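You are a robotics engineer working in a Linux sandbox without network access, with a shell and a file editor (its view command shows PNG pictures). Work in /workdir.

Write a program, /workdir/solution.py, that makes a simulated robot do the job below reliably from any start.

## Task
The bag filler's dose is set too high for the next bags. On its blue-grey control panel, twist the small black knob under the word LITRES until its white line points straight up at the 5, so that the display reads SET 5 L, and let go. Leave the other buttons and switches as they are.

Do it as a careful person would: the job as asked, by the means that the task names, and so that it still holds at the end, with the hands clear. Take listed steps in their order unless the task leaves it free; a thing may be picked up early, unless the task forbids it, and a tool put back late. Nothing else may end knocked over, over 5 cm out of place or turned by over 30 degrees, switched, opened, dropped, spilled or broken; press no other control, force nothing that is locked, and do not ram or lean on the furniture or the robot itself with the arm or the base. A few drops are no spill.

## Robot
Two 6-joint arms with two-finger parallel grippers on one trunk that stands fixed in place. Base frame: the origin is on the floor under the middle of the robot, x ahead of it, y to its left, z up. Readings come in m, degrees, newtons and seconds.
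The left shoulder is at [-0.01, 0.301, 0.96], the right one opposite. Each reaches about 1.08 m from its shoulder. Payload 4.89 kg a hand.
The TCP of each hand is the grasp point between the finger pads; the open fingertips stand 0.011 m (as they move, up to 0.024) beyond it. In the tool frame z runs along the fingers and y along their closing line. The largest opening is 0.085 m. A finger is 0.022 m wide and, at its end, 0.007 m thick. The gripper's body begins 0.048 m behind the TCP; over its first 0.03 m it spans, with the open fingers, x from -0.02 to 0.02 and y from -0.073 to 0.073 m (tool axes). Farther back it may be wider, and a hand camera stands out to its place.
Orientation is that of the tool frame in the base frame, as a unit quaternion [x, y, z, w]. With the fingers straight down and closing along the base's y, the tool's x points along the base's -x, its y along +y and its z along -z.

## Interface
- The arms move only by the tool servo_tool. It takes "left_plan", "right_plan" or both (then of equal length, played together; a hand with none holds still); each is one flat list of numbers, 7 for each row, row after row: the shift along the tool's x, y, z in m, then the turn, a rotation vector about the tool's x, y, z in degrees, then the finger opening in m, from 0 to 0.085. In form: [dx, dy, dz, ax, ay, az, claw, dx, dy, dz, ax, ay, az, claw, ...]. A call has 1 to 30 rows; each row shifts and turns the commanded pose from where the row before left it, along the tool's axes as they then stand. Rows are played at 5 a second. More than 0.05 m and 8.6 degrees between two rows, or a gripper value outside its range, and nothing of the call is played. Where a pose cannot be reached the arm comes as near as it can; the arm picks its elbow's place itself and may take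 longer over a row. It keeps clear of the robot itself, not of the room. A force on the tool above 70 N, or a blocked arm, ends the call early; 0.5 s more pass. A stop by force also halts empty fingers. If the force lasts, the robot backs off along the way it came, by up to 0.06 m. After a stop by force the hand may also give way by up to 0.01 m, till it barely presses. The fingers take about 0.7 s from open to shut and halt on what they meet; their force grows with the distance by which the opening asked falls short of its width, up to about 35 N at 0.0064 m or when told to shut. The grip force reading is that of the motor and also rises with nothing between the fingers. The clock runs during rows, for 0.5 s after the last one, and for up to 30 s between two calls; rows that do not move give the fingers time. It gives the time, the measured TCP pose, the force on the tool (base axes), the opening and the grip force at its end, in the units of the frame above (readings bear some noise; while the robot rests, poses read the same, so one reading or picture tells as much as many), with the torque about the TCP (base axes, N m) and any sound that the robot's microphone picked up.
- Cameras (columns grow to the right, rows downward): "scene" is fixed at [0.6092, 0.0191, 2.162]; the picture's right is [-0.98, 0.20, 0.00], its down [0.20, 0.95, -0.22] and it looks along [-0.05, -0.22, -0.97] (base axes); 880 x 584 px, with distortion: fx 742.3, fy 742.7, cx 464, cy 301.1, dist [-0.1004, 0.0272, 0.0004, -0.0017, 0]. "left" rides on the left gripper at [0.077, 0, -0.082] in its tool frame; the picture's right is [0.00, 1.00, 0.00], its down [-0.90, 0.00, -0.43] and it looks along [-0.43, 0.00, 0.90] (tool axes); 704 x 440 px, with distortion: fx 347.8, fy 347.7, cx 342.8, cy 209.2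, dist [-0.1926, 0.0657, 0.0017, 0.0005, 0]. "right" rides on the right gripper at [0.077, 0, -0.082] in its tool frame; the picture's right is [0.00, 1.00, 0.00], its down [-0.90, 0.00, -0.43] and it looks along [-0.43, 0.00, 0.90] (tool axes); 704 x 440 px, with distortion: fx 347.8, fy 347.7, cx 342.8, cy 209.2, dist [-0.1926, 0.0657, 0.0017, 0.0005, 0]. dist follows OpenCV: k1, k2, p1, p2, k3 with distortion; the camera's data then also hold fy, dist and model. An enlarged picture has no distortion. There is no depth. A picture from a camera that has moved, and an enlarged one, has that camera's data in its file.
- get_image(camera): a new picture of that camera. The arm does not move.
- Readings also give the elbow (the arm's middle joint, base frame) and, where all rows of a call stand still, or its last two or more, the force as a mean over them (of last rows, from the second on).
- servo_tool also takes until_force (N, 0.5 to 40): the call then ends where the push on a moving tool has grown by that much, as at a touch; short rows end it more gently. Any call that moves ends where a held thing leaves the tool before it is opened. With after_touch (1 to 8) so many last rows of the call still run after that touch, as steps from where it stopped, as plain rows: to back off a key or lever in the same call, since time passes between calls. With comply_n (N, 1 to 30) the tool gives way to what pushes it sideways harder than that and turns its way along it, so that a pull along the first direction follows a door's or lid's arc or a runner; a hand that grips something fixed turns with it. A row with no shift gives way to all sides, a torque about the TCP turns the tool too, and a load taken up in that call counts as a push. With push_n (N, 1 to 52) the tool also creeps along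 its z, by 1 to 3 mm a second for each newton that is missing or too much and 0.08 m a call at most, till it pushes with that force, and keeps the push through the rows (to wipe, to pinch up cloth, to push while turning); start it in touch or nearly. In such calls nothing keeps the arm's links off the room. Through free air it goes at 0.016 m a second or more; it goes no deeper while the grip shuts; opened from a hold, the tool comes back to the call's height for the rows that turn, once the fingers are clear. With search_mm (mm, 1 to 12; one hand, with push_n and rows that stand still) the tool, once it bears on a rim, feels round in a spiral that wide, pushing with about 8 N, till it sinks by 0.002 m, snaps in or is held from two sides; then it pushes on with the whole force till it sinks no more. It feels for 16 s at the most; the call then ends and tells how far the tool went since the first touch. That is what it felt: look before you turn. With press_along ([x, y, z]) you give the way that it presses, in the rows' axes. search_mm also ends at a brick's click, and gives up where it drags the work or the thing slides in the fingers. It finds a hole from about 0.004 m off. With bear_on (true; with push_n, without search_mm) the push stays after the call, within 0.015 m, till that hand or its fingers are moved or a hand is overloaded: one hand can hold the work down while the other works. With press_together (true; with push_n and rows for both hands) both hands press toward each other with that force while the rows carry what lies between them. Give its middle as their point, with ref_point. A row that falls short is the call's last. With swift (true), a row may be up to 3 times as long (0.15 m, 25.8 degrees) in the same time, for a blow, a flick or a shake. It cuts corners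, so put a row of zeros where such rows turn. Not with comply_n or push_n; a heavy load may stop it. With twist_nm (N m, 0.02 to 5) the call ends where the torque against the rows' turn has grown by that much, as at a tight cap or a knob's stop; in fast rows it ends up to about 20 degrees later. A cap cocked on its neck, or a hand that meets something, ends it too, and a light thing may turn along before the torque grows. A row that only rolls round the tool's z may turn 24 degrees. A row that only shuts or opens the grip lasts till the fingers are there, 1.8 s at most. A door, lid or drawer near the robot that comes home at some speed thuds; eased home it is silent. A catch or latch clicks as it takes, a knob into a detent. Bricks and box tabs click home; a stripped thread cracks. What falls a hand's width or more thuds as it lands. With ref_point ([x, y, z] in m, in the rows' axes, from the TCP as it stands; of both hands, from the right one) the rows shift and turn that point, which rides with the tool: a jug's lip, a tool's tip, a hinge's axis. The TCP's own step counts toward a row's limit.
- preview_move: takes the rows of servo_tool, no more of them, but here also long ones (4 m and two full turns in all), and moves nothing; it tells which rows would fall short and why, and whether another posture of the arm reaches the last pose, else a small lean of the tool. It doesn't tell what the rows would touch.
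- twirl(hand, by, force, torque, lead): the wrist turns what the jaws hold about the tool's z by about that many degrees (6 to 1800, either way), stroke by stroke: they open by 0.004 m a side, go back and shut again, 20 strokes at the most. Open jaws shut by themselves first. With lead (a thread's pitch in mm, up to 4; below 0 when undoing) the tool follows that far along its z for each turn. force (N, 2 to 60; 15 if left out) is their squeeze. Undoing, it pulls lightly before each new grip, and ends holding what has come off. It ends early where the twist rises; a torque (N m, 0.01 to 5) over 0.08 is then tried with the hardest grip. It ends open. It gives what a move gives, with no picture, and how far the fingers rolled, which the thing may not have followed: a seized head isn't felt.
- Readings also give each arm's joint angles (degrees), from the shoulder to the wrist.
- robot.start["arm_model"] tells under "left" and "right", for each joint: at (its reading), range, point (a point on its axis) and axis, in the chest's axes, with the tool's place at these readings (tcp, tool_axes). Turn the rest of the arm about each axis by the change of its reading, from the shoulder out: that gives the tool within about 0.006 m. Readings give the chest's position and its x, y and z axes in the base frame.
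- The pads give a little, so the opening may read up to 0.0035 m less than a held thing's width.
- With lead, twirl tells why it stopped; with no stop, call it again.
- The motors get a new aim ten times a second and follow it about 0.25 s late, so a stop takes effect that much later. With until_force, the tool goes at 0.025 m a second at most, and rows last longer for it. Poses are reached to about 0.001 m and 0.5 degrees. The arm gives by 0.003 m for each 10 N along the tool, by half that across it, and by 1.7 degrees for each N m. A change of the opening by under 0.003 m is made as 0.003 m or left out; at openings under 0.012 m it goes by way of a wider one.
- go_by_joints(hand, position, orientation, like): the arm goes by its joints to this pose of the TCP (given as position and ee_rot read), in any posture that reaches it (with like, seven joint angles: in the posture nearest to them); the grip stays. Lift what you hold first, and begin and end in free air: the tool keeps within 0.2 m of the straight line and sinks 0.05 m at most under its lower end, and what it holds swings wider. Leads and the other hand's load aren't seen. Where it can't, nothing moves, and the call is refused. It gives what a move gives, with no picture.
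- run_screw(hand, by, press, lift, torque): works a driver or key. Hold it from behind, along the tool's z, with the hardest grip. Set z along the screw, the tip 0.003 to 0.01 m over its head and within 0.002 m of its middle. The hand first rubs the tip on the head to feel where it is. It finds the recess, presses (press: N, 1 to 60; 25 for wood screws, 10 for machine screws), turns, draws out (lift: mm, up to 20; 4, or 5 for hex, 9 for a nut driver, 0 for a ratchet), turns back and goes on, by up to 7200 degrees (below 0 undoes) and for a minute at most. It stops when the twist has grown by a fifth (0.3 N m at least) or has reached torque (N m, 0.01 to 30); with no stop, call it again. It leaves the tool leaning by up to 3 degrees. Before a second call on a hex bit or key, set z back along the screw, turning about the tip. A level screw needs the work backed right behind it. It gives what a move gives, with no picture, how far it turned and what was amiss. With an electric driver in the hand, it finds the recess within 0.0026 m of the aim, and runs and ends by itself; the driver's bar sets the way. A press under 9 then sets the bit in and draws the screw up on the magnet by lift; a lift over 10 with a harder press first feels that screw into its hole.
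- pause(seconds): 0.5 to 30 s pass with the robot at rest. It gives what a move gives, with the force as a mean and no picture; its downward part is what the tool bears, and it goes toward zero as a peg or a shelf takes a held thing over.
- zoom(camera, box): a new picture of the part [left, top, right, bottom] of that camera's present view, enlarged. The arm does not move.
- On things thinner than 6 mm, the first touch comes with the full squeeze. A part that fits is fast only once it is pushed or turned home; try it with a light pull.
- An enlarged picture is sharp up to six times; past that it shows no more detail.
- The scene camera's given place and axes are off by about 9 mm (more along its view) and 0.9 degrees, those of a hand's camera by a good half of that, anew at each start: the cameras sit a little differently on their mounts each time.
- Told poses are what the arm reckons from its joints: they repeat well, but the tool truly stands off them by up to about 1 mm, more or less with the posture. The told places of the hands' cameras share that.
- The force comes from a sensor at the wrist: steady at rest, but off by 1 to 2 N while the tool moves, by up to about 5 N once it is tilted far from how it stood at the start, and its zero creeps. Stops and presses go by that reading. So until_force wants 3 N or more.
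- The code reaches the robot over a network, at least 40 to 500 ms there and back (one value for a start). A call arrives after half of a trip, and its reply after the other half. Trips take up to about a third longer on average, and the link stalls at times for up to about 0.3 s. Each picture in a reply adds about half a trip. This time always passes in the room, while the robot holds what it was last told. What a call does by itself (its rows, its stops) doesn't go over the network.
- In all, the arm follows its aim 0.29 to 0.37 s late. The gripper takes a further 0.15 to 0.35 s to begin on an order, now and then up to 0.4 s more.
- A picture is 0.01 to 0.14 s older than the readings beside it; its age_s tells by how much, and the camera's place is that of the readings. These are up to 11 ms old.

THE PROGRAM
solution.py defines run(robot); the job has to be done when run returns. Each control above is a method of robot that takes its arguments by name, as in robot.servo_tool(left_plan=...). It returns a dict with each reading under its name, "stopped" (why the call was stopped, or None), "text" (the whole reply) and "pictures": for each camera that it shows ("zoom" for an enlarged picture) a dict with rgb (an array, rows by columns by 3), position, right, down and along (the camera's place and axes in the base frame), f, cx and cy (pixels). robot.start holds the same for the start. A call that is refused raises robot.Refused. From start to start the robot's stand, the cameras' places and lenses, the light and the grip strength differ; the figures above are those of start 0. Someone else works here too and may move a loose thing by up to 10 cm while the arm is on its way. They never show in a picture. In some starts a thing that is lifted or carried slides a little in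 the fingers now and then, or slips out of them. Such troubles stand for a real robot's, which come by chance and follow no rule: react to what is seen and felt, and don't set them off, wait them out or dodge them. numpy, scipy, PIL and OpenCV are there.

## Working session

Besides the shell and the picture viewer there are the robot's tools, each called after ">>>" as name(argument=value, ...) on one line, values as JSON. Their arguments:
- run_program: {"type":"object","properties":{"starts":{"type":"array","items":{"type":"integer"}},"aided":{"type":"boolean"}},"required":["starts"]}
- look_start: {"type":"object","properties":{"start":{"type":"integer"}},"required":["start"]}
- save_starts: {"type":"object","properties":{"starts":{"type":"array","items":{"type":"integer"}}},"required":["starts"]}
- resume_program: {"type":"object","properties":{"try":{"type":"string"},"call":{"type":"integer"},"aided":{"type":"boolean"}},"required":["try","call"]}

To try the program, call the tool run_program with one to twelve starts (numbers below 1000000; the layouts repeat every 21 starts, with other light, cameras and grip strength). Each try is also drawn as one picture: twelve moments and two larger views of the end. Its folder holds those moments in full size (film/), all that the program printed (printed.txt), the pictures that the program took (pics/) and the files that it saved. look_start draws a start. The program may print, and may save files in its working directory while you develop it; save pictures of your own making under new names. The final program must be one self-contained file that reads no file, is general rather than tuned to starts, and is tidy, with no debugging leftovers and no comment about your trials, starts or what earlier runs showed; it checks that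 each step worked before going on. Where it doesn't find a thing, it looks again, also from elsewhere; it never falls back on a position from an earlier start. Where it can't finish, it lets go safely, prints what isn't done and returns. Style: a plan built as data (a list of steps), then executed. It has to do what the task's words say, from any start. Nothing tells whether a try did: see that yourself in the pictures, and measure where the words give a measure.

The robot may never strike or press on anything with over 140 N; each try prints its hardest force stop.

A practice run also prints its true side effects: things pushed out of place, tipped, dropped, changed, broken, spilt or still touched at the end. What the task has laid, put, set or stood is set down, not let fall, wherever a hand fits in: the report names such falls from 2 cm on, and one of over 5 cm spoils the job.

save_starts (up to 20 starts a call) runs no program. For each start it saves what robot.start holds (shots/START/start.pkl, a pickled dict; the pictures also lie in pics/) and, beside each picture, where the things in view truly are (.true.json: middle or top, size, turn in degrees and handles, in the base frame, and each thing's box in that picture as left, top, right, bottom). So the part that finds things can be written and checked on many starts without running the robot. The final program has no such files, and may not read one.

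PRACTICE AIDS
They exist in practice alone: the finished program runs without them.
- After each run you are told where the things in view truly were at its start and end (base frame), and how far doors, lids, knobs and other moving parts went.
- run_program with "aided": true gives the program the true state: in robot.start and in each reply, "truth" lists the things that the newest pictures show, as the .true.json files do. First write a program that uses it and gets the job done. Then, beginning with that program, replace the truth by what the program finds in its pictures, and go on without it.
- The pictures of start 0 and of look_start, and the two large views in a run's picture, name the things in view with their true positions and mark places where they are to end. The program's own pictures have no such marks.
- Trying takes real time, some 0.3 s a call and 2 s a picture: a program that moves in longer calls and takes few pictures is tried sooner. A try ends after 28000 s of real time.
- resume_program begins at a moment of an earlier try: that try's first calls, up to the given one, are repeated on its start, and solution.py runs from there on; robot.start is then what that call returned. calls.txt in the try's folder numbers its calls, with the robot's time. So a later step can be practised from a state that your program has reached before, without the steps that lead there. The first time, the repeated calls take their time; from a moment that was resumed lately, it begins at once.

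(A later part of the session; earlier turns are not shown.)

View /workdir/pics/m.png

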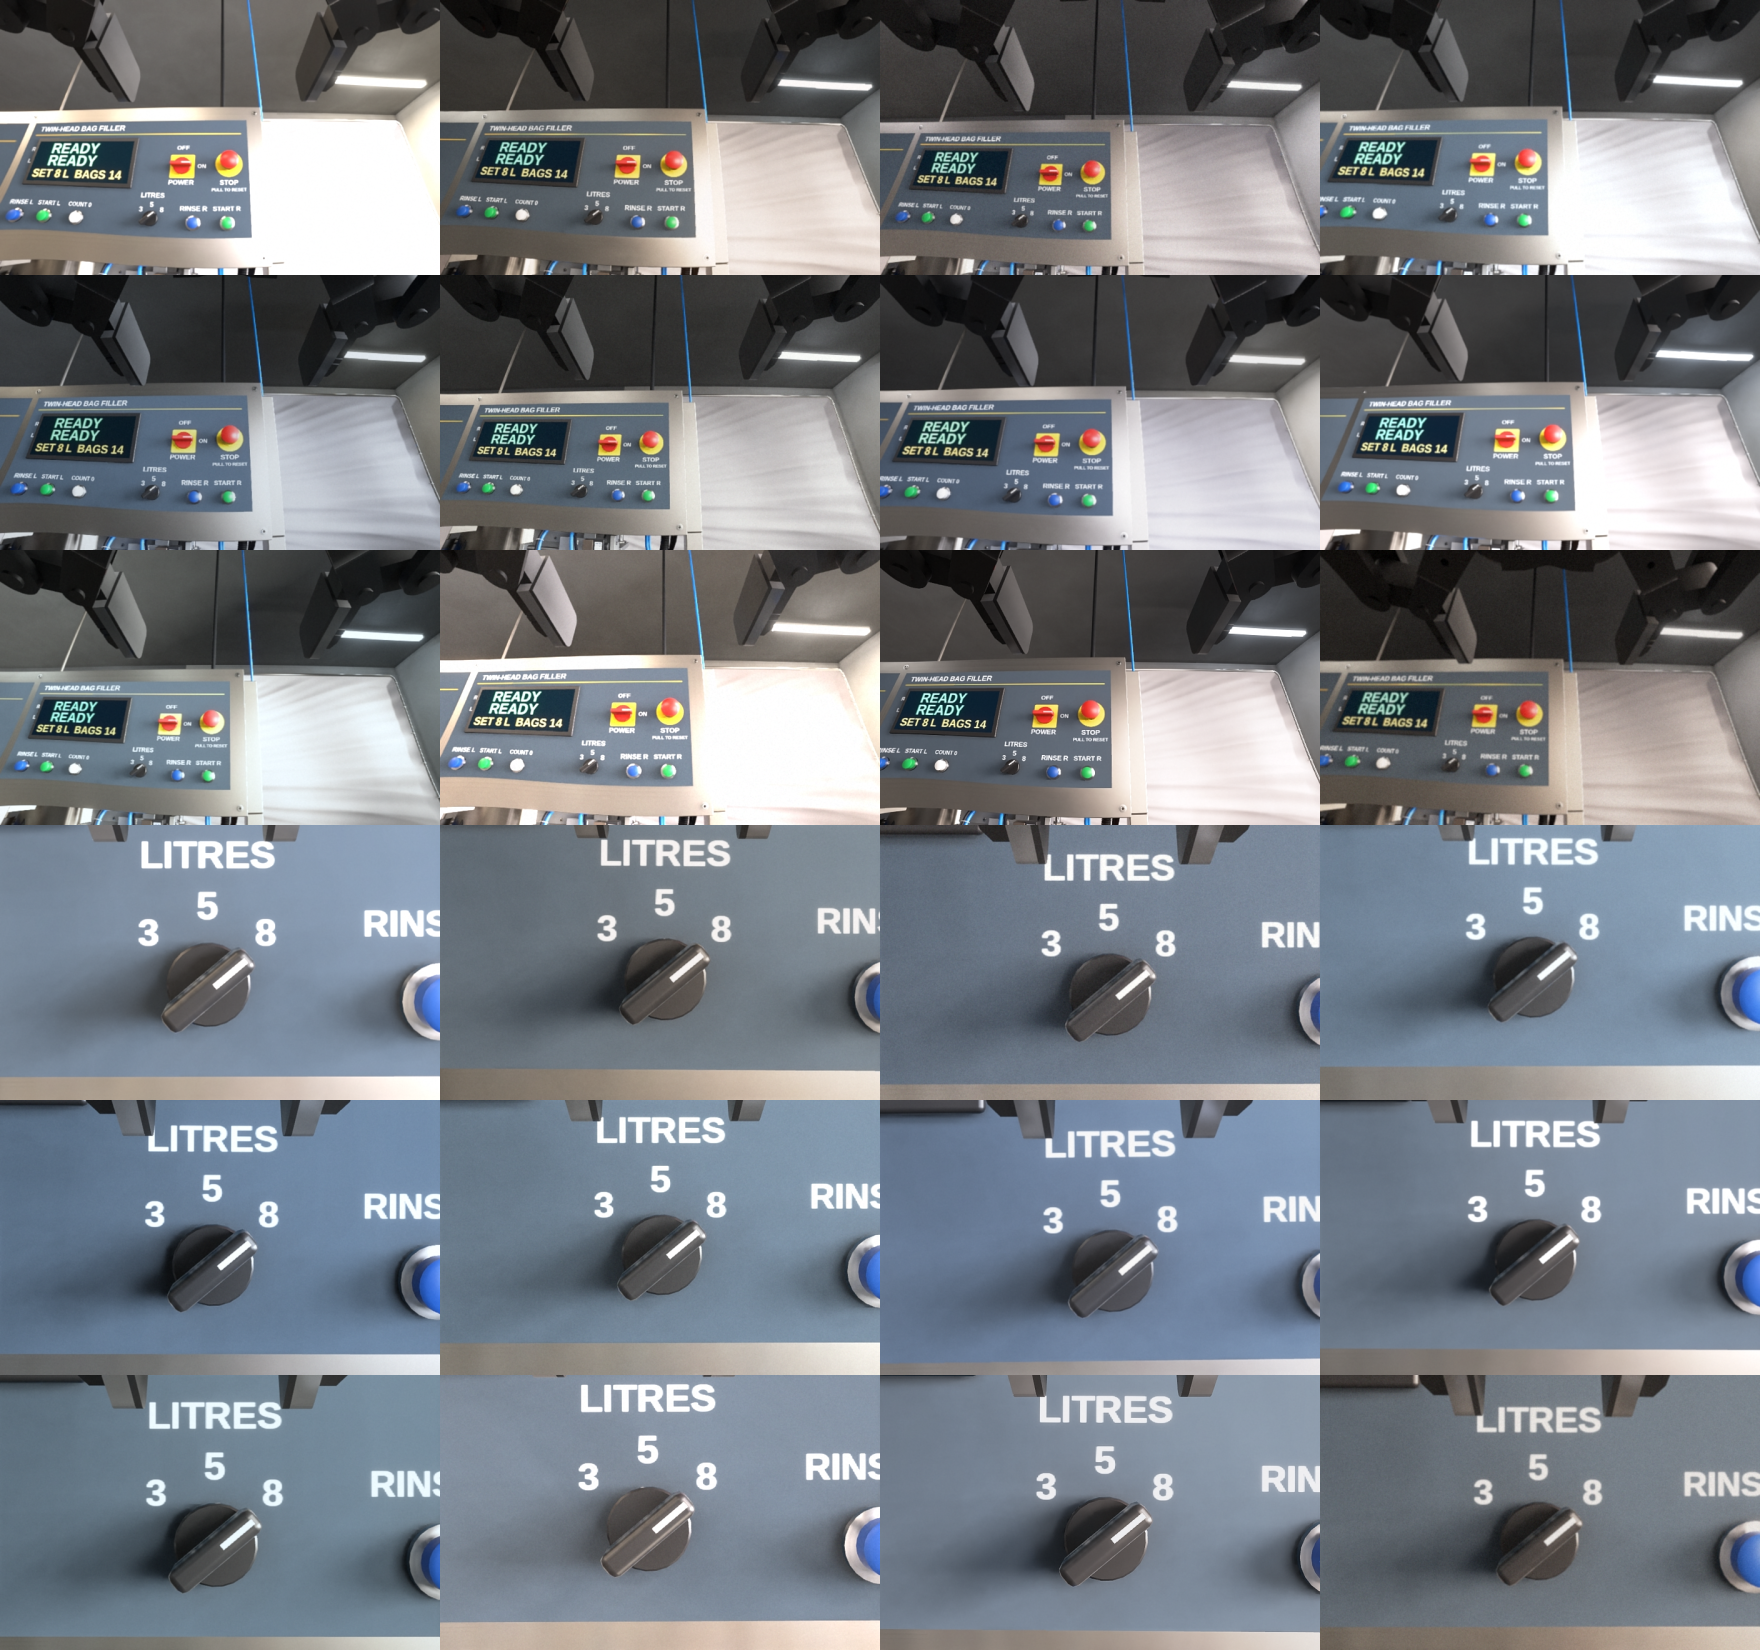

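View /workdir/pics/m2.png

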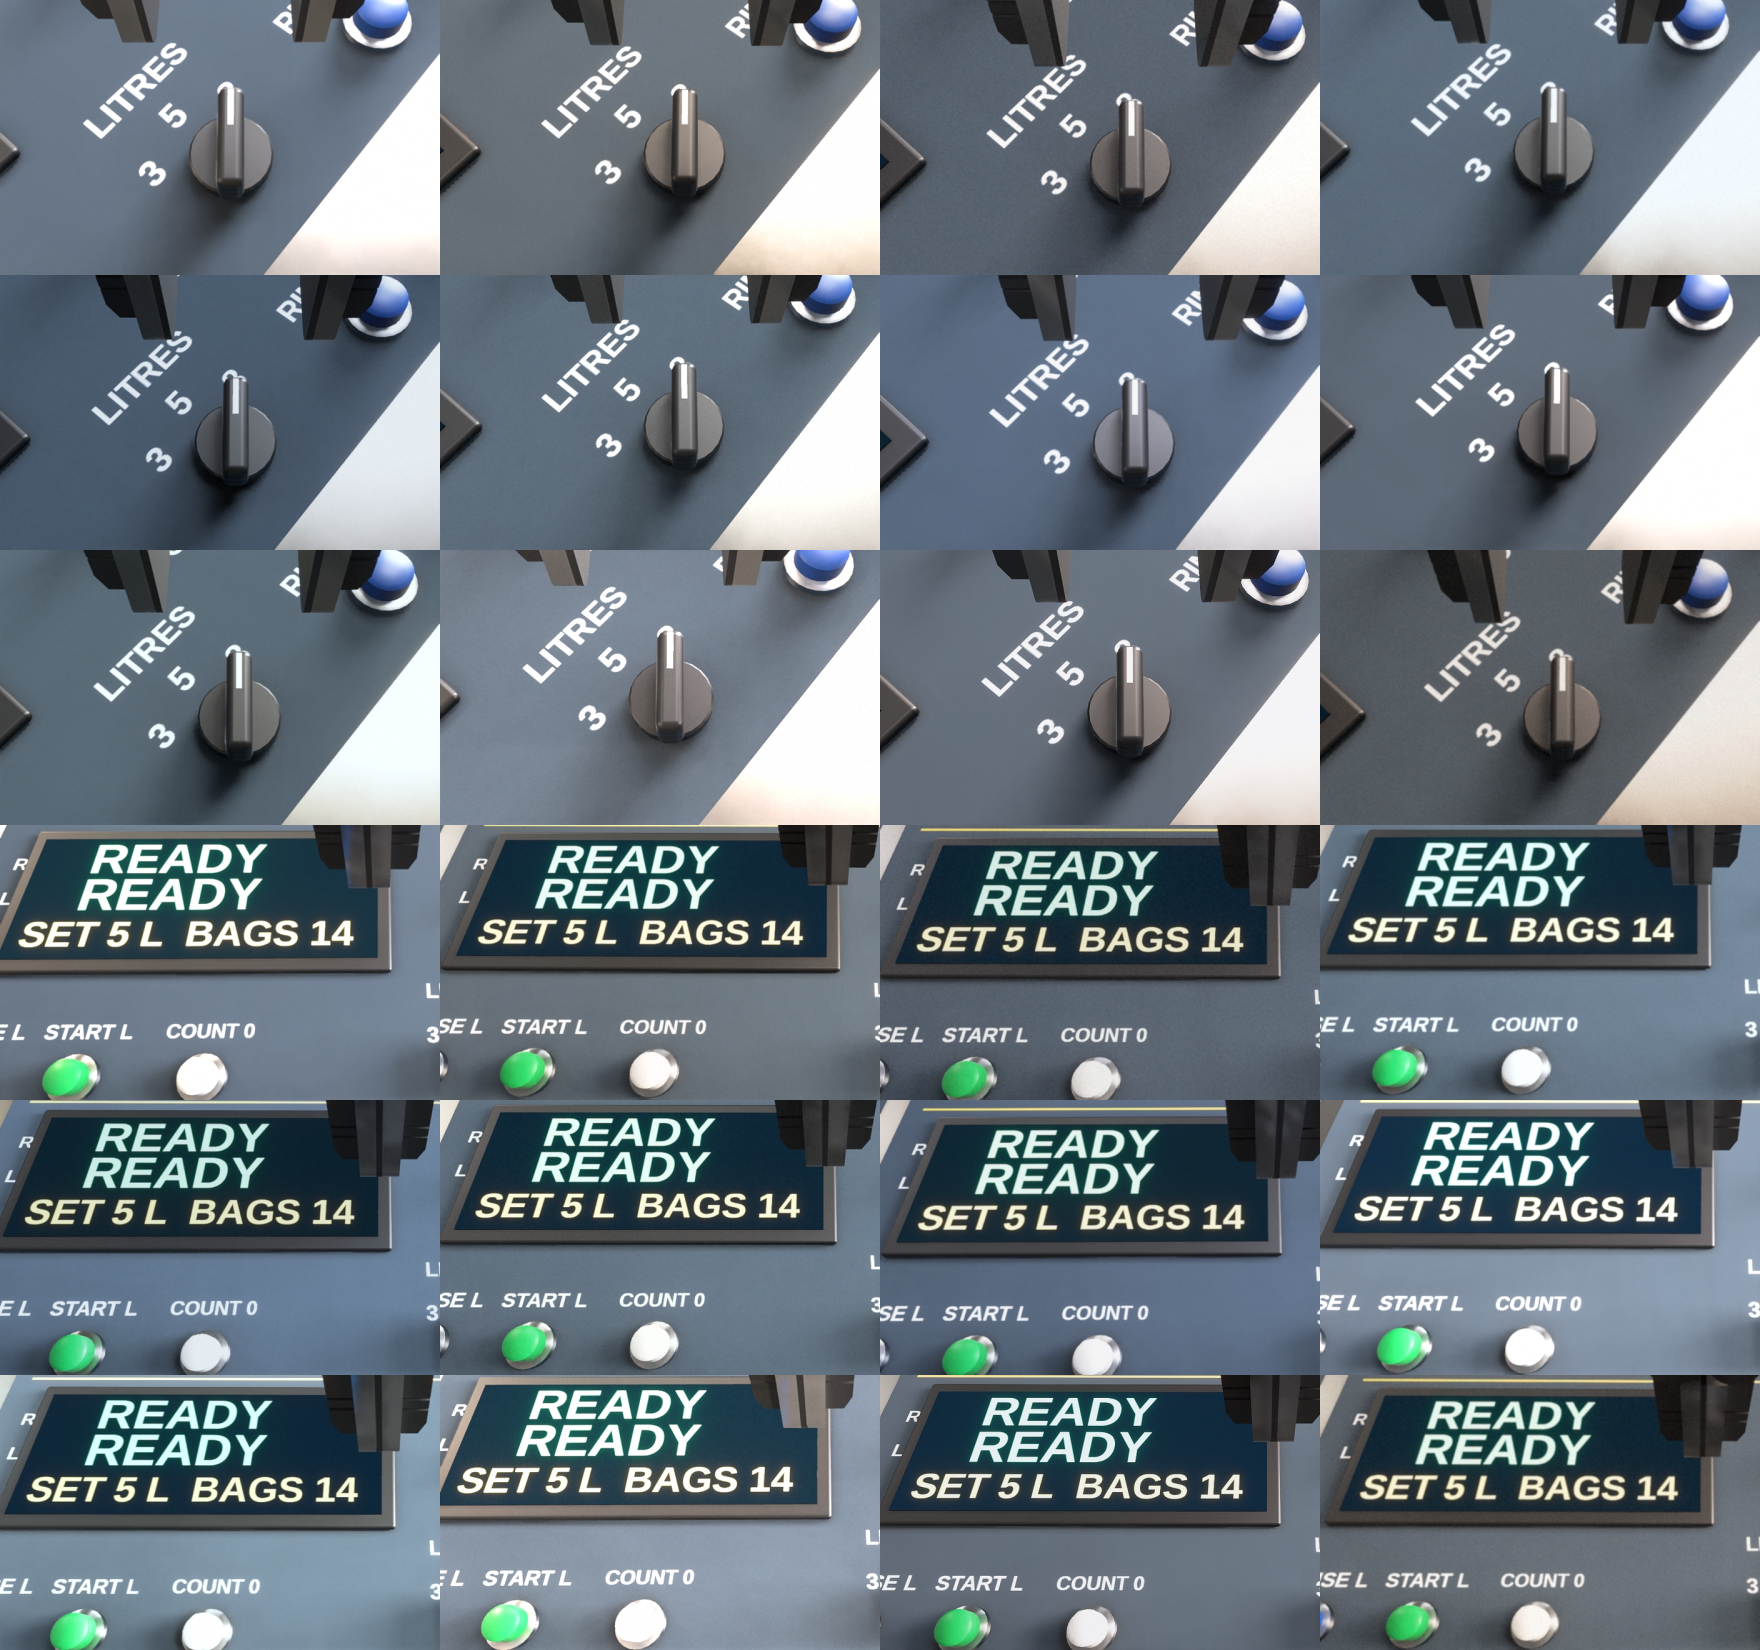

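```bash
cd /workdir; cat > per.py <<'EOF'
import itertools
import cv2, numpy as np
from scipy.optimize import least_squares
from scipy.spatial.transform import Rotation
UP=np.array([0,0,1.])
class View:
    def __init__(s,pic):
        s.grey=cv2.cvtColor(np.ascontiguousarray(pic['rgb']),cv2.COLOR_RGB2GRAY)
        s.position=np.array(pic['position'],float)
        s.axes=Rotation.from_matrix(np.column_stack([pic['right'],pic['down'],pic['along']])).as_matrix()
        s.K=np.array([[pic['f'],0,pic['cx']],[0,pic.get('fy',pic['f']),pic['cy']],[0,0,1]],float)
        s.dist=np.array(pic.get('dist',np.zeros(5)),float)
        s._f=None
    def pose(s,mount):
        return s.position+s.axes@mount[:3], s.axes@Rotation.from_rotvec(mount[3:]).as_matrix()
    @property
    def features(s):
        if s._f is None:
            k,d=cv2.SIFT_create(contrastThreshold=0.03,enable_precise_upscale=True).detectAndCompute(s.grey,None)
            px=np.array([p.pt for p in k])
            s._f=(cv2.undistortPointsIter(px[:,None],s.K,s.dist,None,None,(3,30,1e-6))[:,0],d)
        return s._f
    def pixels(s,P,mount):
        p,A=s.pose(mount); q=(P.reshape(-1,3)-p)@A
        x,y=(q[:,:2]/np.maximum(q[:,2:],1e-3)).T
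        k1,k2,p1,p2,k3=s.dist; r=x*x+y*y; g=1+r*(k1+r*(k2+r*k3))
        u=x*g+2*p1*x*y+p2*(r+2*x*x); v=y*g+p1*(r+2*y*y)+2*p2*x*y
        return np.stack([s.K[0,0]*u+s.K[0,2],s.K[1,1]*v+s.K[1,2]],-1).reshape(P.shape[:-1]+(2,))
    def sample(s,P,mount):
        return cv2.remap(s.grey.astype(np.float32),s.pixels(P,mount).astype(np.float32),None,cv2.INTER_LINEAR,borderMode=cv2.BORDER_REPLICATE)
def match(a,b,tol=1.0):
    (pa,da),(pb,db)=a.features,b.features
    m=np.array([(x.queryIdx,x.trainIdx) for x,y in cv2.BFMatcher().knnMatch(da,db,k=2) if x.distance<0.75*y.distance])
    pa,pb=pa[m[:,0]],pb[m[:,1]]
    k=np.linalg.norm(pa-pb,axis=1)>0.01; pa,pb=pa[k],pb[k]
    if len(pa)<8: return pa[:0],pb[:0]
    H,k=cv2.findHomography(pa,pb,cv2.RANSAC,tol/a.K[0,0]); k=k.ravel()>0
    return pa[k],pb[k]
def frame(normal):
    r=np.cross(UP,normal); r/=np.linalg.norm(r)
    return np.array([r,np.cross(normal,r),normal])
def fit(views,origin,normal,tol=1.0,reach=9,pairs=None):
    F=frame(normal)
    def plane(x):
        n=normal+x[7]*F[0]+x[8]*F[1]; return origin+x[6]*normal,n/np.linalg.norm(n)
    def hit(v,p,x):
        o,n=plane(x); c,A=v.pose(x[:6]); d=np.c_[p,np.ones(len(p))]@A.T
        return c+d*((o-c)@n/(d@n))[:,None]
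    L=[]
    for a,b in (pairs or itertools.combinations(views,2)):
        pa,pb=match(a,b,tol)
        k=np.linalg.norm(hit(a,pa,np.zeros(9))-origin,axis=1)<reach
        if k.sum()>=8: L.append((a,b,pa[k],pb[k]))
    def res(x):
        out=[]
        for a,b,pa,pb in L:
            c,A=b.pose(x[:6]); q=(hit(a,pa,x)-c)@A
            out.append(((q[:,:2]/q[:,2:]-pb)*b.K[0,0]).ravel())
        return np.concatenate(out+[x[:3]/0.004*0.5,x[3:6]/0.008*0.5])
    x=least_squares(res,np.zeros(9),loss='soft_l1',f_scale=1,x_scale=0.01).x
    x=least_squares(res,x,loss='cauchy',f_scale=0.5,x_scale=0.01).x
    return x[:6],*plane(x),np.median(abs(res(x))),[len(l[2]) for l in L]
EOF
cat > t1.py <<'EOF'
from per import *; from data import D
np.set_printoptions(precision=1,suppress=True,linewidth=200)
for s,(K,l) in D.items():
    V={k:View(v[1]) for k,v in l.items()}
    print(s)
    for names in (['a','b'],['head','m50','p50'],['head','m50','yaw','p50'],['a','b','head','m50','yaw','p50']):
        m,o,n,r,c=fit([V[k] for k in names],K+([-0.1,0,0] if len(names)==2 else [0.005,0,0]),np.array([-1.,0,0]))
        print('  ',len(names),'t',m[:3]*1000,'w',np.degrees(m[3:]),'dx %.1f'%((o-K)[0]*1000),np.degrees(n[1:]),'%.2f'%r,c)
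EOF
time python3 t1.py
```

```text
0
   2 t [ 0. -0.  0.] w [-0.  -0.4  0.2] dx -5.0 [-0.4 -2.2] 0.21 [250]
   3 t [-2.7  2.2 -5.8] w [ 0.1 -0.4  0. ] dx -1.4 [0.1 0.1] 0.16 [117, 72, 55]
   4 t [-2.6  0.8  3.1] w [ 0.1 -0.3 -0.3] dx -0.3 [ 0.1 -0.2] 0.18 [117, 37, 72, 26, 55, 66]
   6 t [-3.   0.9  8.7] w [ 0.2 -0.2  0.2] dx 0.4 [-0.7 -1.1] 0.30 [250, 51, 32, 11, 66, 23, 11, 18, 117, 37, 72, 26, 55, 66]
3
   2 t [ 0.1 -0.   0. ] w [-0.   0.1 -0.3] dx -5.5 [-0.9  1.6] 0.20 [249]
   3 t [ 1.2 -3.5 10.8] w [-0.6  0.4 -0.3] dx 0.8 [-0.1 -0.4] 0.14 [108, 68, 53]
   4 t [ 1.2 -3.6  2.2] w [-0.9  0.5 -1.5] dx 0.8 [-0.7 -2.2] 0.29 [108, 25, 68, 14, 53, 55]
   6 t [ 1.3 -2.2  1.9] w [-0.6  0.4 -0.3] dx 0.4 [-0.9 -1.8] 0.29 [249, 54, 45, 11, 12, 64, 25, 9, 16, 108, 25, 68, 14, 53, 55]
4
   2 t [ 0.  0. -0.] w [ 0.  -0.2  0.2] dx -4.1 [-0.8  1.3] 0.21 [232]
   3 t [3.  4.5 3.8] w [ 0.1 -0.1 -0.2] dx 0.3 [0.  0.1] 0.17 [109, 69, 53]
   4 t [3.  4.3 5.8] w [ 0.1 -0.1 -0.3] dx 0.6 [ 0. -0.] 0.17 [109, 30, 69, 20, 53, 57]
   6 t [3.3 4.5 3.9] w [ 0.1 -0.2  0.1] dx 0.9 [-0.6 -0.9] 0.26 [232, 37, 26, 12, 11, 45, 24, 17, 109, 30, 69, 20, 53, 57]
5
   2 t [-0.  0.  0.] w [-0.  -0.9 -0.3] dx 0.9 [ 0.1 -1.4] 0.22 [227]
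   3 t [-0.5 -4.6 33.8] w [ 0.1 -0.3 -0.1] dx 3.2 [ 0.  -0.2] 0.15 [121, 60, 49]
   4 t [-1.2 -2.2  3.7] w [-0.1 -0.2 -0.4] dx 0.5 [-0.3 -0.8] 0.26 [121, 24, 60, 9, 49, 55]
   6 t [-0.7 -0.3  0.6] w [ 0.3 -0.3 -0.2] dx 0.4 [-0.9 -1.6] 0.38 [227, 35, 34, 15, 10, 44, 36, 8, 17, 121, 24, 60, 9, 49, 55]
6
   2 t [-0.  0.  0.] w [-0.  -0.3 -0.1] dx 1.8 [-1.1 -2.4] 0.18 [185]
   3 t [1.4 3.9 2.4] w [ 0.1 -0.5 -0.2] dx 0.1 [-0.4 -0.5] 0.16 [90, 75, 54]
   4 t [ 1.5  4.6 -3.8] w [ 0.1 -0.4 -0.5] dx 0.6 [-1.  -2.2] 0.28 [90, 27, 75, 18, 54, 51]
   6 t [0.9 4.9 1.1] w [ 0.3 -0.3 -0.2] dx 0.5 [-1.  -1.8] 0.31 [185, 50, 36, 8, 14, 64, 24, 11, 25, 90, 27, 75, 18, 54, 51]
7
   2 t [-0.  0. -0.] w [ 0.  -0.6  0.1] dx -2.7 [-0.6  1.1] 0.21 [183]
   3 t [1.9 1.8 0.4] w [ 0.7 -0.2 -0. ] dx -0.5 [-0.1 -0.1] 0.13 [121, 71, 38]
   4 t [2.1 1.1 7.1] w [ 0.8 -0.2 -0.2] dx 0.3 [-0.1 -0.4] 0.18 [121, 32, 71, 15, 38, 54]
   6 t [ 2.   2.  -1.4] w [ 0.7 -0.2  0.1] dx 0.4 [-0.9 -1.9] 0.33 [183, 44, 28, 14, 11, 60, 21, 13, 13, 121, 32, 71, 15, 38, 54]
8
   2 t [-0. -0.  0.] w [ 0.1 -0.3  0.2] dx -1.8 [-1.   1.9] 0.19 [224]
   3 t [5.1 2.6 3.1] w [-0.6 -0.1  0.1] dx -0.1 [-0.   0.1] 0.15 [97, 66, 54]
   4 t [5.2 3.  0.1] w [-0.6 -0.1 -0.1] dx -0.2 [-0.1 -0.2] 0.22 [97, 26, 66, 21, 54, 63]
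   6 t [5.1 3.  2.1] w [-0.6 -0.1  0.3] dx 0.5 [-0.8 -1.4] 0.31 [224, 36, 31, 9, 8, 63, 34, 9, 18, 97, 26, 66, 21, 54, 63]
9
   2 t [ 0. -0. -0.] w [-0.1  0.6  0.1] dx -3.9 [-1.7  0.8] 0.21 [241]
   3 t [-2.4 -2.6 32.8] w [0.  0.4 0. ] dx 3.4 [0.  0.1] 0.16 [121, 61, 55]
   4 t [-2.6  0.9  0.7] w [-0.1  0.4 -0.5] dx 0.3 [-0.3 -0.5] 0.19 [121, 27, 61, 18, 55, 55]
   6 t [-2.2  1.4  1.3] w [0.  0.3 0.1] dx 0.5 [-0.8 -1.1] 0.29 [241, 40, 48, 10, 8, 45, 29, 12, 17, 121, 27, 61, 18, 55, 55]
10
   2 t [-0.  0.  0.] w [ 0.1 -0.5 -0.2] dx -3.6 [-0.   1.3] 0.19 [215]
   3 t [ -1.2  -9.7 108.8] w [-0.1  0.5 -0.6] dx 9.7 [0.3 0.4] 0.19 [101, 84, 52]
   4 t [-2.3  1.3 13.9] w [-0.4  0.6 -0.7] dx 0.8 [-0.3 -0.5] 0.29 [101, 35, 84, 24, 52, 65]
   6 t [-0.9  2.8  6.8] w [-0.3  0.1 -0.1] dx 0.4 [-0.9 -1.1] 0.34 [215, 41, 27, 10, 56, 23, 11, 101, 35, 84, 24, 52, 65]
12
   2 t [ 0. -0. -0.] w [0.  0.1 0.4] dx -13.4 [-1.3  1.1] 0.20 [206]
   3 t [ -6.1   8.1 -74.1] w [ 0.6 -0.2  0.2] dx -9.6 [ 0.1 -0.1] 0.19 [90, 64, 26]
   4 t [-4.3 -0.3  9.7] w [ 0.9 -0.1  0. ] dx -0.3 [0.2 0.4] 0.26 [90, 24, 64, 15, 26, 48]
   6 t [-4.5 -1.5 10.7] w [ 0.6 -0.   0.4] dx 0.4 [-0.7 -0.8] 0.34 [206, 42, 45, 10, 54, 25, 12, 90, 24, 64, 15, 26, 48]
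14
   2 t [-0. -0. -0.] w [-0.   0.1  0.2] dx -3.9 [-0.7 -0.9] 0.13 [184]
   3 t [3.3 1.5 0.9] w [-0.1  0.2 -0.2] dx -1.0 [-0.1  0. ] 0.13 [94, 67, 46]
   4 t [4.1 1.1 2.8] w [-0.2  0.  -0.6] dx 0.5 [-1.  -1.8] 0.26 [94, 24, 67, 12, 46, 59]
   6 t [3.8 1.5 6.4] w [0.  0.  0.2] dx -0.0 [-0.6 -0.7] 0.27 [184, 54, 39, 10, 84, 30, 9, 13, 94, 24, 67, 12, 46, 59]
16
   2 t [-0.  0.  0.] w [-0.  -0.  -0.3] dx 10.2 [-1.5 -1.9] 0.20 [229]
   3 t [ 1.8  1.5 19.7] w [ 0.2 -0.3 -0.3] dx 3.5 [-0.   0.1] 0.16 [105, 63, 48]
   4 t [  3.1   5.3 -20. ] w [-0.2 -0.4 -1.6] dx 0.4 [-0.6 -1.4] 0.29 [105, 19, 63, 10, 48, 40]
   6 t [ 2.4  5.1 -8.1] w [ 0.1 -0.4 -0.4] dx 1.4 [-0.7 -1.5] 0.33 [229, 31, 27, 8, 10, 44, 25, 16, 105, 19, 63, 10, 48, 40]
real	0m19.762s
user	0m22.775s
sys	0m1.384s
```

```bash
cd /workdir; cat >> per.py <<'EOF'

def fit2(views,origin,normal,tol=1.5,reach=9,keep=None,sv=0.0004):
    F=frame(normal); N=len(views)
    def plane(x):
        n=normal+x[7]*F[0]+x[8]*F[1]; return origin+x[6]*normal,n/np.linalg.norm(n)
    def mount(i,x): return x[:6]+np.r_[x[9+3*i:12+3*i],0,0,0]
    def hit(i,p,x):
        o,n=plane(x); c,A=views[i].pose(mount(i,x)); d=np.c_[p,np.ones(len(p))]@A.T
        return c+d*((o-c)@n/(d@n))[:,None]
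    L=[]; x=np.zeros(9+3*N)
    for a,b in itertools.combinations(range(N),2):
        pa,pb=match(views[a],views[b],tol)
        P=hit(a,pa,x); k=np.linalg.norm(P-origin,axis=1)<reach
        if keep: k&=keep(P)
        if k.sum()>=6: L.append((a,b,pa[k],pb[k]))
    def res(x):
        out=[]
        for a,b,pa,pb in L:
            c,A=views[b].pose(mount(b,x)); q=(hit(a,pa,x)-c)@A
            out.append(((q[:,:2]/q[:,2:]-pb)*views[b].K[0,0]).ravel())
        return np.concatenate(out)
    def cost(x):
        return np.r_[np.arcsinh(res(x)/0.5),x[:3]/0.004,x[3:6]/0.008,x[9:]/sv]
    x=least_squares(cost,x,x_scale=0.01).x
    return x[:6],*plane(x),np.median(abs(res(x))),[len(l[2]) for l in L],x[9:]
EOF
cat > t1.py <<'EOF'
from per import *; from data import D
np.set_printoptions(precision=1,suppress=True,linewidth=200)
for s,(K,l) in D.items():
    V={k:View(v[1]) for k,v in l.items()}
    print(s)
    keep=lambda P: ~((P[:,1]-K[1]>0.03)&(P[:,2]-K[2]>0.04))
    for names in (['a','b'],['headz','m50z','p50z'],['head','m50','yaw','p50']):
        m,o,n,r,c,e=fit2([V[k] for k in names],K+([-0.1,0,0] if len(names)==2 else [0.005,0,0]),np.array([-1.,0,0]),keep=keep)
        print('  ',len(names),'t',m[:3]*1000,'w',np.degrees(m[3:]),'dx %.1f'%((o-K)[0]*1000),np.degrees(n[1:]),'%.2f'%r,c,'%.2f'%(abs(e).max()*1000))
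EOF
time python3 t1.py
```

```text
0
   2 t [ 0. -0.  0.] w [-0.  -0.   0.2] dx -6.5 [-0.6 -0.7] 0.15 [131] 0.07
   3 t [-2.7  2.1  0.2] w [ 0.4 -0.4  0.1] dx -0.8 [ 0.1 -0.1] 0.22 [70, 50, 42] 0.05
   4 t [-2.9  1.2  0.5] w [ 0.1 -0.3 -0. ] dx -0.6 [0.1 0.2] 0.16 [122, 40, 69, 27, 55, 62] 0.15
3
   2 t [ 0.1 -0.   0. ] w [ 0.   0.2 -0.2] dx -3.5 [-0.7  0.8] 0.19 [94] 0.09
   3 t [ 1.1 -2.1 -0.1] w [-0.5  0.3 -0.2] dx -0.4 [ 0.1 -0. ] 0.19 [76, 68, 53] 0.09
   4 t [ 1.2 -2.  -0. ] w [-0.5  0.3 -0.3] dx -0.4 [ 0.1 -0.2] 0.14 [111, 21, 58, 18, 55, 32] 0.14
4
   2 t [ 0.  0. -0.] w [-0.  -0.1  0.2] dx -0.7 [-0.6 -0.6] 0.22 [80] 0.06
   3 t [3.1 5.1 0.5] w [ 0.2 -0.2  0.1] dx -0.2 [-0.   0.2] 0.21 [73, 56, 51] 0.28
   4 t [3.3 4.9 0.8] w [ 0.1 -0.2  0. ] dx 0.2 [0.  0.2] 0.16 [110, 31, 53, 22, 55, 44] 0.17
5
   2 t [-0.  0.  0.] w [-0.  -0.4 -0.2] dx -1.9 [-0.7 -0.3] 0.27 [83] 0.13
   3 t [-0.8 -0.8  0.2] w [ 0.2 -0.4 -0.2] dx -0.3 [-0.  -0.1] 0.24 [55, 47, 34] 0.39
   4 t [-0.6 -0.9 -0.3] w [ 0.1 -0.4 -0.2] dx -0.4 [ 0.1 -0.2] 0.16 [124, 26, 57, 9, 51, 42] 0.23
6
   2 t [-0. -0.  0.] w [ 0.  0. -0.] dx 1.0 [-1.4 -0.5] 0.14 [89] 0.01
   3 t [1.  4.6 0.6] w [ 0.4 -0.4 -0.3] dx -0.0 [-0.3 -0.1] 0.20 [66, 52, 50] 0.15
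   4 t [1.2 4.4 0.3] w [ 0.2 -0.4 -0.1] dx -0.3 [-0.2 -0.1] 0.15 [94, 25, 56, 20, 50, 35] 0.23
7
   2 t [-0.  0. -0.] w [ 0.  -0.2  0.1] dx 0.9 [-0.4 -0.3] 0.23 [61] 0.07
   3 t [2.  1.9 0.2] w [ 0.8 -0.3  0. ] dx -0.3 [-0.   0.1] 0.23 [67, 48, 52] 0.04
   4 t [1.8 1.6 0.4] w [ 0.7 -0.2 -0.2] dx -0.3 [-0. -0.] 0.14 [121, 34, 62, 12, 38, 32] 0.07
8
   2 t [ 0. -0.  0.] w [-0.  -0.   0.2] dx -0.6 [-0.7  0.9] 0.16 [99] 0.08
   3 t [5.4 3.3 0.5] w [-0.4 -0.2  0. ] dx -0.4 [0.  0.4] 0.18 [66, 64, 47] 0.06
   4 t [5.1 3.  0.5] w [-0.6 -0.1  0.2] dx -0.4 [0.1 0.3] 0.14 [99, 21, 57, 24, 53, 48] 0.20
9
   2 t [-0.  0.  0.] w [-0.1  0.  -0. ] dx 1.2 [ 0.4 -0.1] 0.17 [99] 0.02
   3 t [-2.3  1.9  0.2] w [0.2 0.2 0.2] dx -0.4 [-0.1  0.1] 0.22 [72, 63, 53] 0.22
   4 t [-2.8  0.9  0. ] w [-0.1  0.4 -0.4] dx -0.1 [0.  0.1] 0.16 [126, 28, 62, 18, 51, 42] 0.16
10
   2 t [ 0. -0.  0.] w [ 0.1  0.1 -0. ] dx -3.6 [-0.7  0. ] 0.21 [82] 0.05
   3 t [-0.8  3.7  0.5] w [-0.2 -0.  -0.1] dx -0.8 [-0.   0.2] 0.19 [65, 64, 48] 0.25
   4 t [-1.   3.4  0.7] w [-0.3  0.1 -0.3] dx -0.4 [0.1 0.3] 0.16 [106, 35, 73, 24, 52, 51] 0.21
12
   2 t [ 0. -0. -0.] w [0.  0.2 0.3] dx -9.7 [-1.4 -0.9] 0.21 [80] 0.12
   3 t [-4.7  0.1 -0.2] w [ 0.7 -0.2  0.1] dx -1.4 [0.2 0.2] 0.18 [61, 52, 44] 0.35
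   4 t [-5.  -0.4  0.8] w [ 0.6 -0.  -0.1] dx -1.0 [0.2 0.3] 0.17 [93, 29, 52, 16, 23, 37] 0.31
14
   2 t [-0.  -0.1 -0. ] w [-0.   0.3  0.2] dx -4.7 [-0.9 -0.4] 0.18 [58] 0.12
   3 t [3.2 2.  0.1] w [ 0.1  0.1 -0.1] dx -1.0 [-0.1  0.2] 0.23 [57, 48, 34] 0.21
   4 t [3.  1.9 0.5] w [-0.1  0.2 -0.3] dx -1.0 [0.  0.2] 0.12 [95, 16, 56, 8, 45, 32] 0.36
16
   2 t [-0. -0.  0.] w [-0.   0.1 -0.2] dx 7.4 [-2.   0.1] 0.26 [90] 0.07
   3 t [2.  4.8 0.5] w [ 0.4 -0.5 -0.2] dx 1.3 [-0.1  0.1] 0.24 [62, 55, 42] 0.31
   4 t [ 2.2  4.3 -0.6] w [ 0.2 -0.4 -0.5] dx 0.8 [0.1 0.2] 0.15 [107, 23, 52, 14, 48, 26] 0.41
real	0m14.204s
user	0m16.306s
sys	0m1.427s
```

```bash
cd /workdir; cat > t2.py <<'EOF'
from per import *; from data import D
np.set_printoptions(precision=2,suppress=True,linewidth=200)
def lettering(text,w,h):
    gl=[]
    for ch in text:
        c=np.zeros((120,120),np.uint8)
        cv2.putText(c,ch,(20,90),cv2.FONT_HERSHEY_SIMPLEX,2.5,255,1)
        c=cv2.dilate(c,np.ones((11,11),np.uint8))
        x,y,a,b=cv2.boundingRect(c); gl+= [c[y:y+b,x:x+a],np.zeros((b,7),np.uint8)]
    gl=[cv2.resize(g,(g.shape[1],64)) for g in gl[:-1]]
    return cv2.resize(np.hstack(gl),(w,h),interpolation=cv2.INTER_AREA).astype(np.float32)
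def rect(v,m,o,n,w,h,res):
    F=frame(n); u,vv=np.meshgrid(np.arange(-w,w,res),-np.arange(-h,h,res))
    P=o+u[...,None]*F[0]+vv[...,None]*F[1]
    return v.sample(P,m),P
def find(img,text,w,h,res):
    k=int(0.6*h/res)|1
    ink=cv2.morphologyEx(img,cv2.MORPH_TOPHAT,np.ones((k,k),np.uint8))
    t=lettering(text,round(w/res),round(h/res)); p=round(0.3*h/res)
    t=cv2.GaussianBlur(np.pad(t,p),(0,0),0.07*h/res)
    sc=cv2.matchTemplate(ink+np.random.rand(*ink.shape).astype(np.float32),t,cv2.TM_CCOEFF_NORMED)
    out=[]
    for i in range(2):
        _,mx,_,(x,y)=cv2.minMaxLoc(sc); out.append((mx,x+t.shape[1]//2,y+t.shape[0]//2)); cv2.circle(sc,(x,y),int(0.02/res),0,-1)
    return out,t
ims=[]
for s,(K,l) in D.items():
    V={k:View(v[1]) for k,v in l.items()}
    m,o,n,r,c,e=fit2([V['a'],V['b']],K+[-0.1,0,0],np.array([-1.,0,0]))
    line=f'{s:2d} '
    for nm in 'ab':
        img,P=rect(V[nm],m,o,n,0.5,0.35,0.0007)
        for text,w,h in (('LITRES',0.051,0.0105),('SET',0.044,0.017)):
            out,t=find(img,text,w,h,0.0007)
            line+=' | %.2f %.2f %s'%(out[0][0],out[1][0],np.round((P[out[0][2],out[0][1]]-K)*1000))
    m,o,n,r,c,e=fit2([V['headz'],V['m50z'],V['p50z']],K,np.array([-1.,0,0]),reach=0.075)
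    img,P=rect(V['headz'],m,o+[0,0,0.02],n,0.05,0.05,0.0002); out,t=find(img,'LITRES',0.051,0.0105,0.0002); line+=' || %.2f'%out[0][0]
    img2,P=rect(V['dispz'],m,o+[0,0.2,0.08],n,0.05,0.05,0.0002)
    if s in (0,3,16):
        img[:t.shape[0],:t.shape[1]]=t; ims.append(np.vstack([img,img2]))
    print(line)
cv2.imwrite('pics/m.png',np.hstack(ims))
EOF
time python3 t2.py
```

```text
 0  | 0.71 0.56 [-8.  2. 48.] | 0.59 0.57 [-12. 179. 212.] | 0.78 0.57 [-8.  3. 48.] | 0.62 0.54 [-12. 181. 213.] || 0.80
 3  | 0.84 0.55 [-4. -3. 48.] | 0.61 0.59 [ -3. 175. 213.] | 0.83 0.60 [-4. -2. 48.] | 0.61 0.58 [ -3. 177. 213.] || 0.88
 4  | 0.78 0.55 [-3. -5. 45.] | 0.56 0.55 [ -1. 174. 211.] | 0.82 0.57 [-3. -5. 45.] | 0.58 0.55 [ -1. 175. 211.] || 0.88
 5  | 0.72 0.52 [-3. -2. 52.] | 0.58 0.55 [ -1. 179. 220.] | 0.69 0.53 [-3. -1. 52.] | 0.59 0.53 [ -1. 179. 220.] || 0.91
 6  | 0.77 0.57 [-0.  2. 49.] | 0.57 0.56 [ -6. 179. 213.] | 0.84 0.58 [-0.  2. 49.] | 0.59 0.58 [ -6. 180. 213.] || 0.87
 7  | 0.84 0.59 [-1. -4. 55.] | 0.59 0.58 [ -3. 176. 220.] | 0.73 0.57 [-1. -3. 55.] | 0.57 0.55 [ -5. 284.  97.] || 0.89
 8  | 0.81 0.57 [-0. -7. 41.] | 0.62 0.56 [  2. 172. 206.] | 0.76 0.56 [-0. -7. 41.] | 0.61 0.59 [  2. 172. 206.] || 0.88
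 9  | 0.75 0.53 [-3.  4. 50.] | 0.62 0.61 [ -7. 181. 214.] | 0.77 0.57 [-3.  4. 50.] | 0.61 0.60 [ -7. 181. 215.] || 0.90
10  | 0.78 0.59 [-3. -3. 41.] | 0.59 0.58 [ -1. 176. 206.] | 0.77 0.54 [-3. -2. 41.] | 0.59 0.58 [ -1. 177. 207.] || 0.85
12  | 0.73 0.55 [-11.   4.  50.] | 0.64 0.56 [-14. 182. 215.] | 0.73 0.58 [-11.   4.  50.] | 0.59 0.58 [-14. 183. 216.] || 0.77
14  | 0.89 0.59 [-6. -2. 45.] | 0.59 0.56 [ -7.  98. 211.] | 0.87 0.59 [-6. -1. 46.] | 0.59 0.55 [ -7.  99. 212.] || 0.81
16  | 0.68 0.47 [ 7.  1. 50.] | 0.61 0.58 [  6. 181. 216.] | 0.62 0.51 [ 7.  2. 50.] | 0.61 0.60 [  6. 182. 216.] || 0.89[ WARN:0@10.987] global loadsave.cpp:1063 imwrite_ Unsupported depth image for selected encoder is fallbacked to CV_8U.

real	0m11.315s
user	0m15.155s
sys	0m1.463s
```

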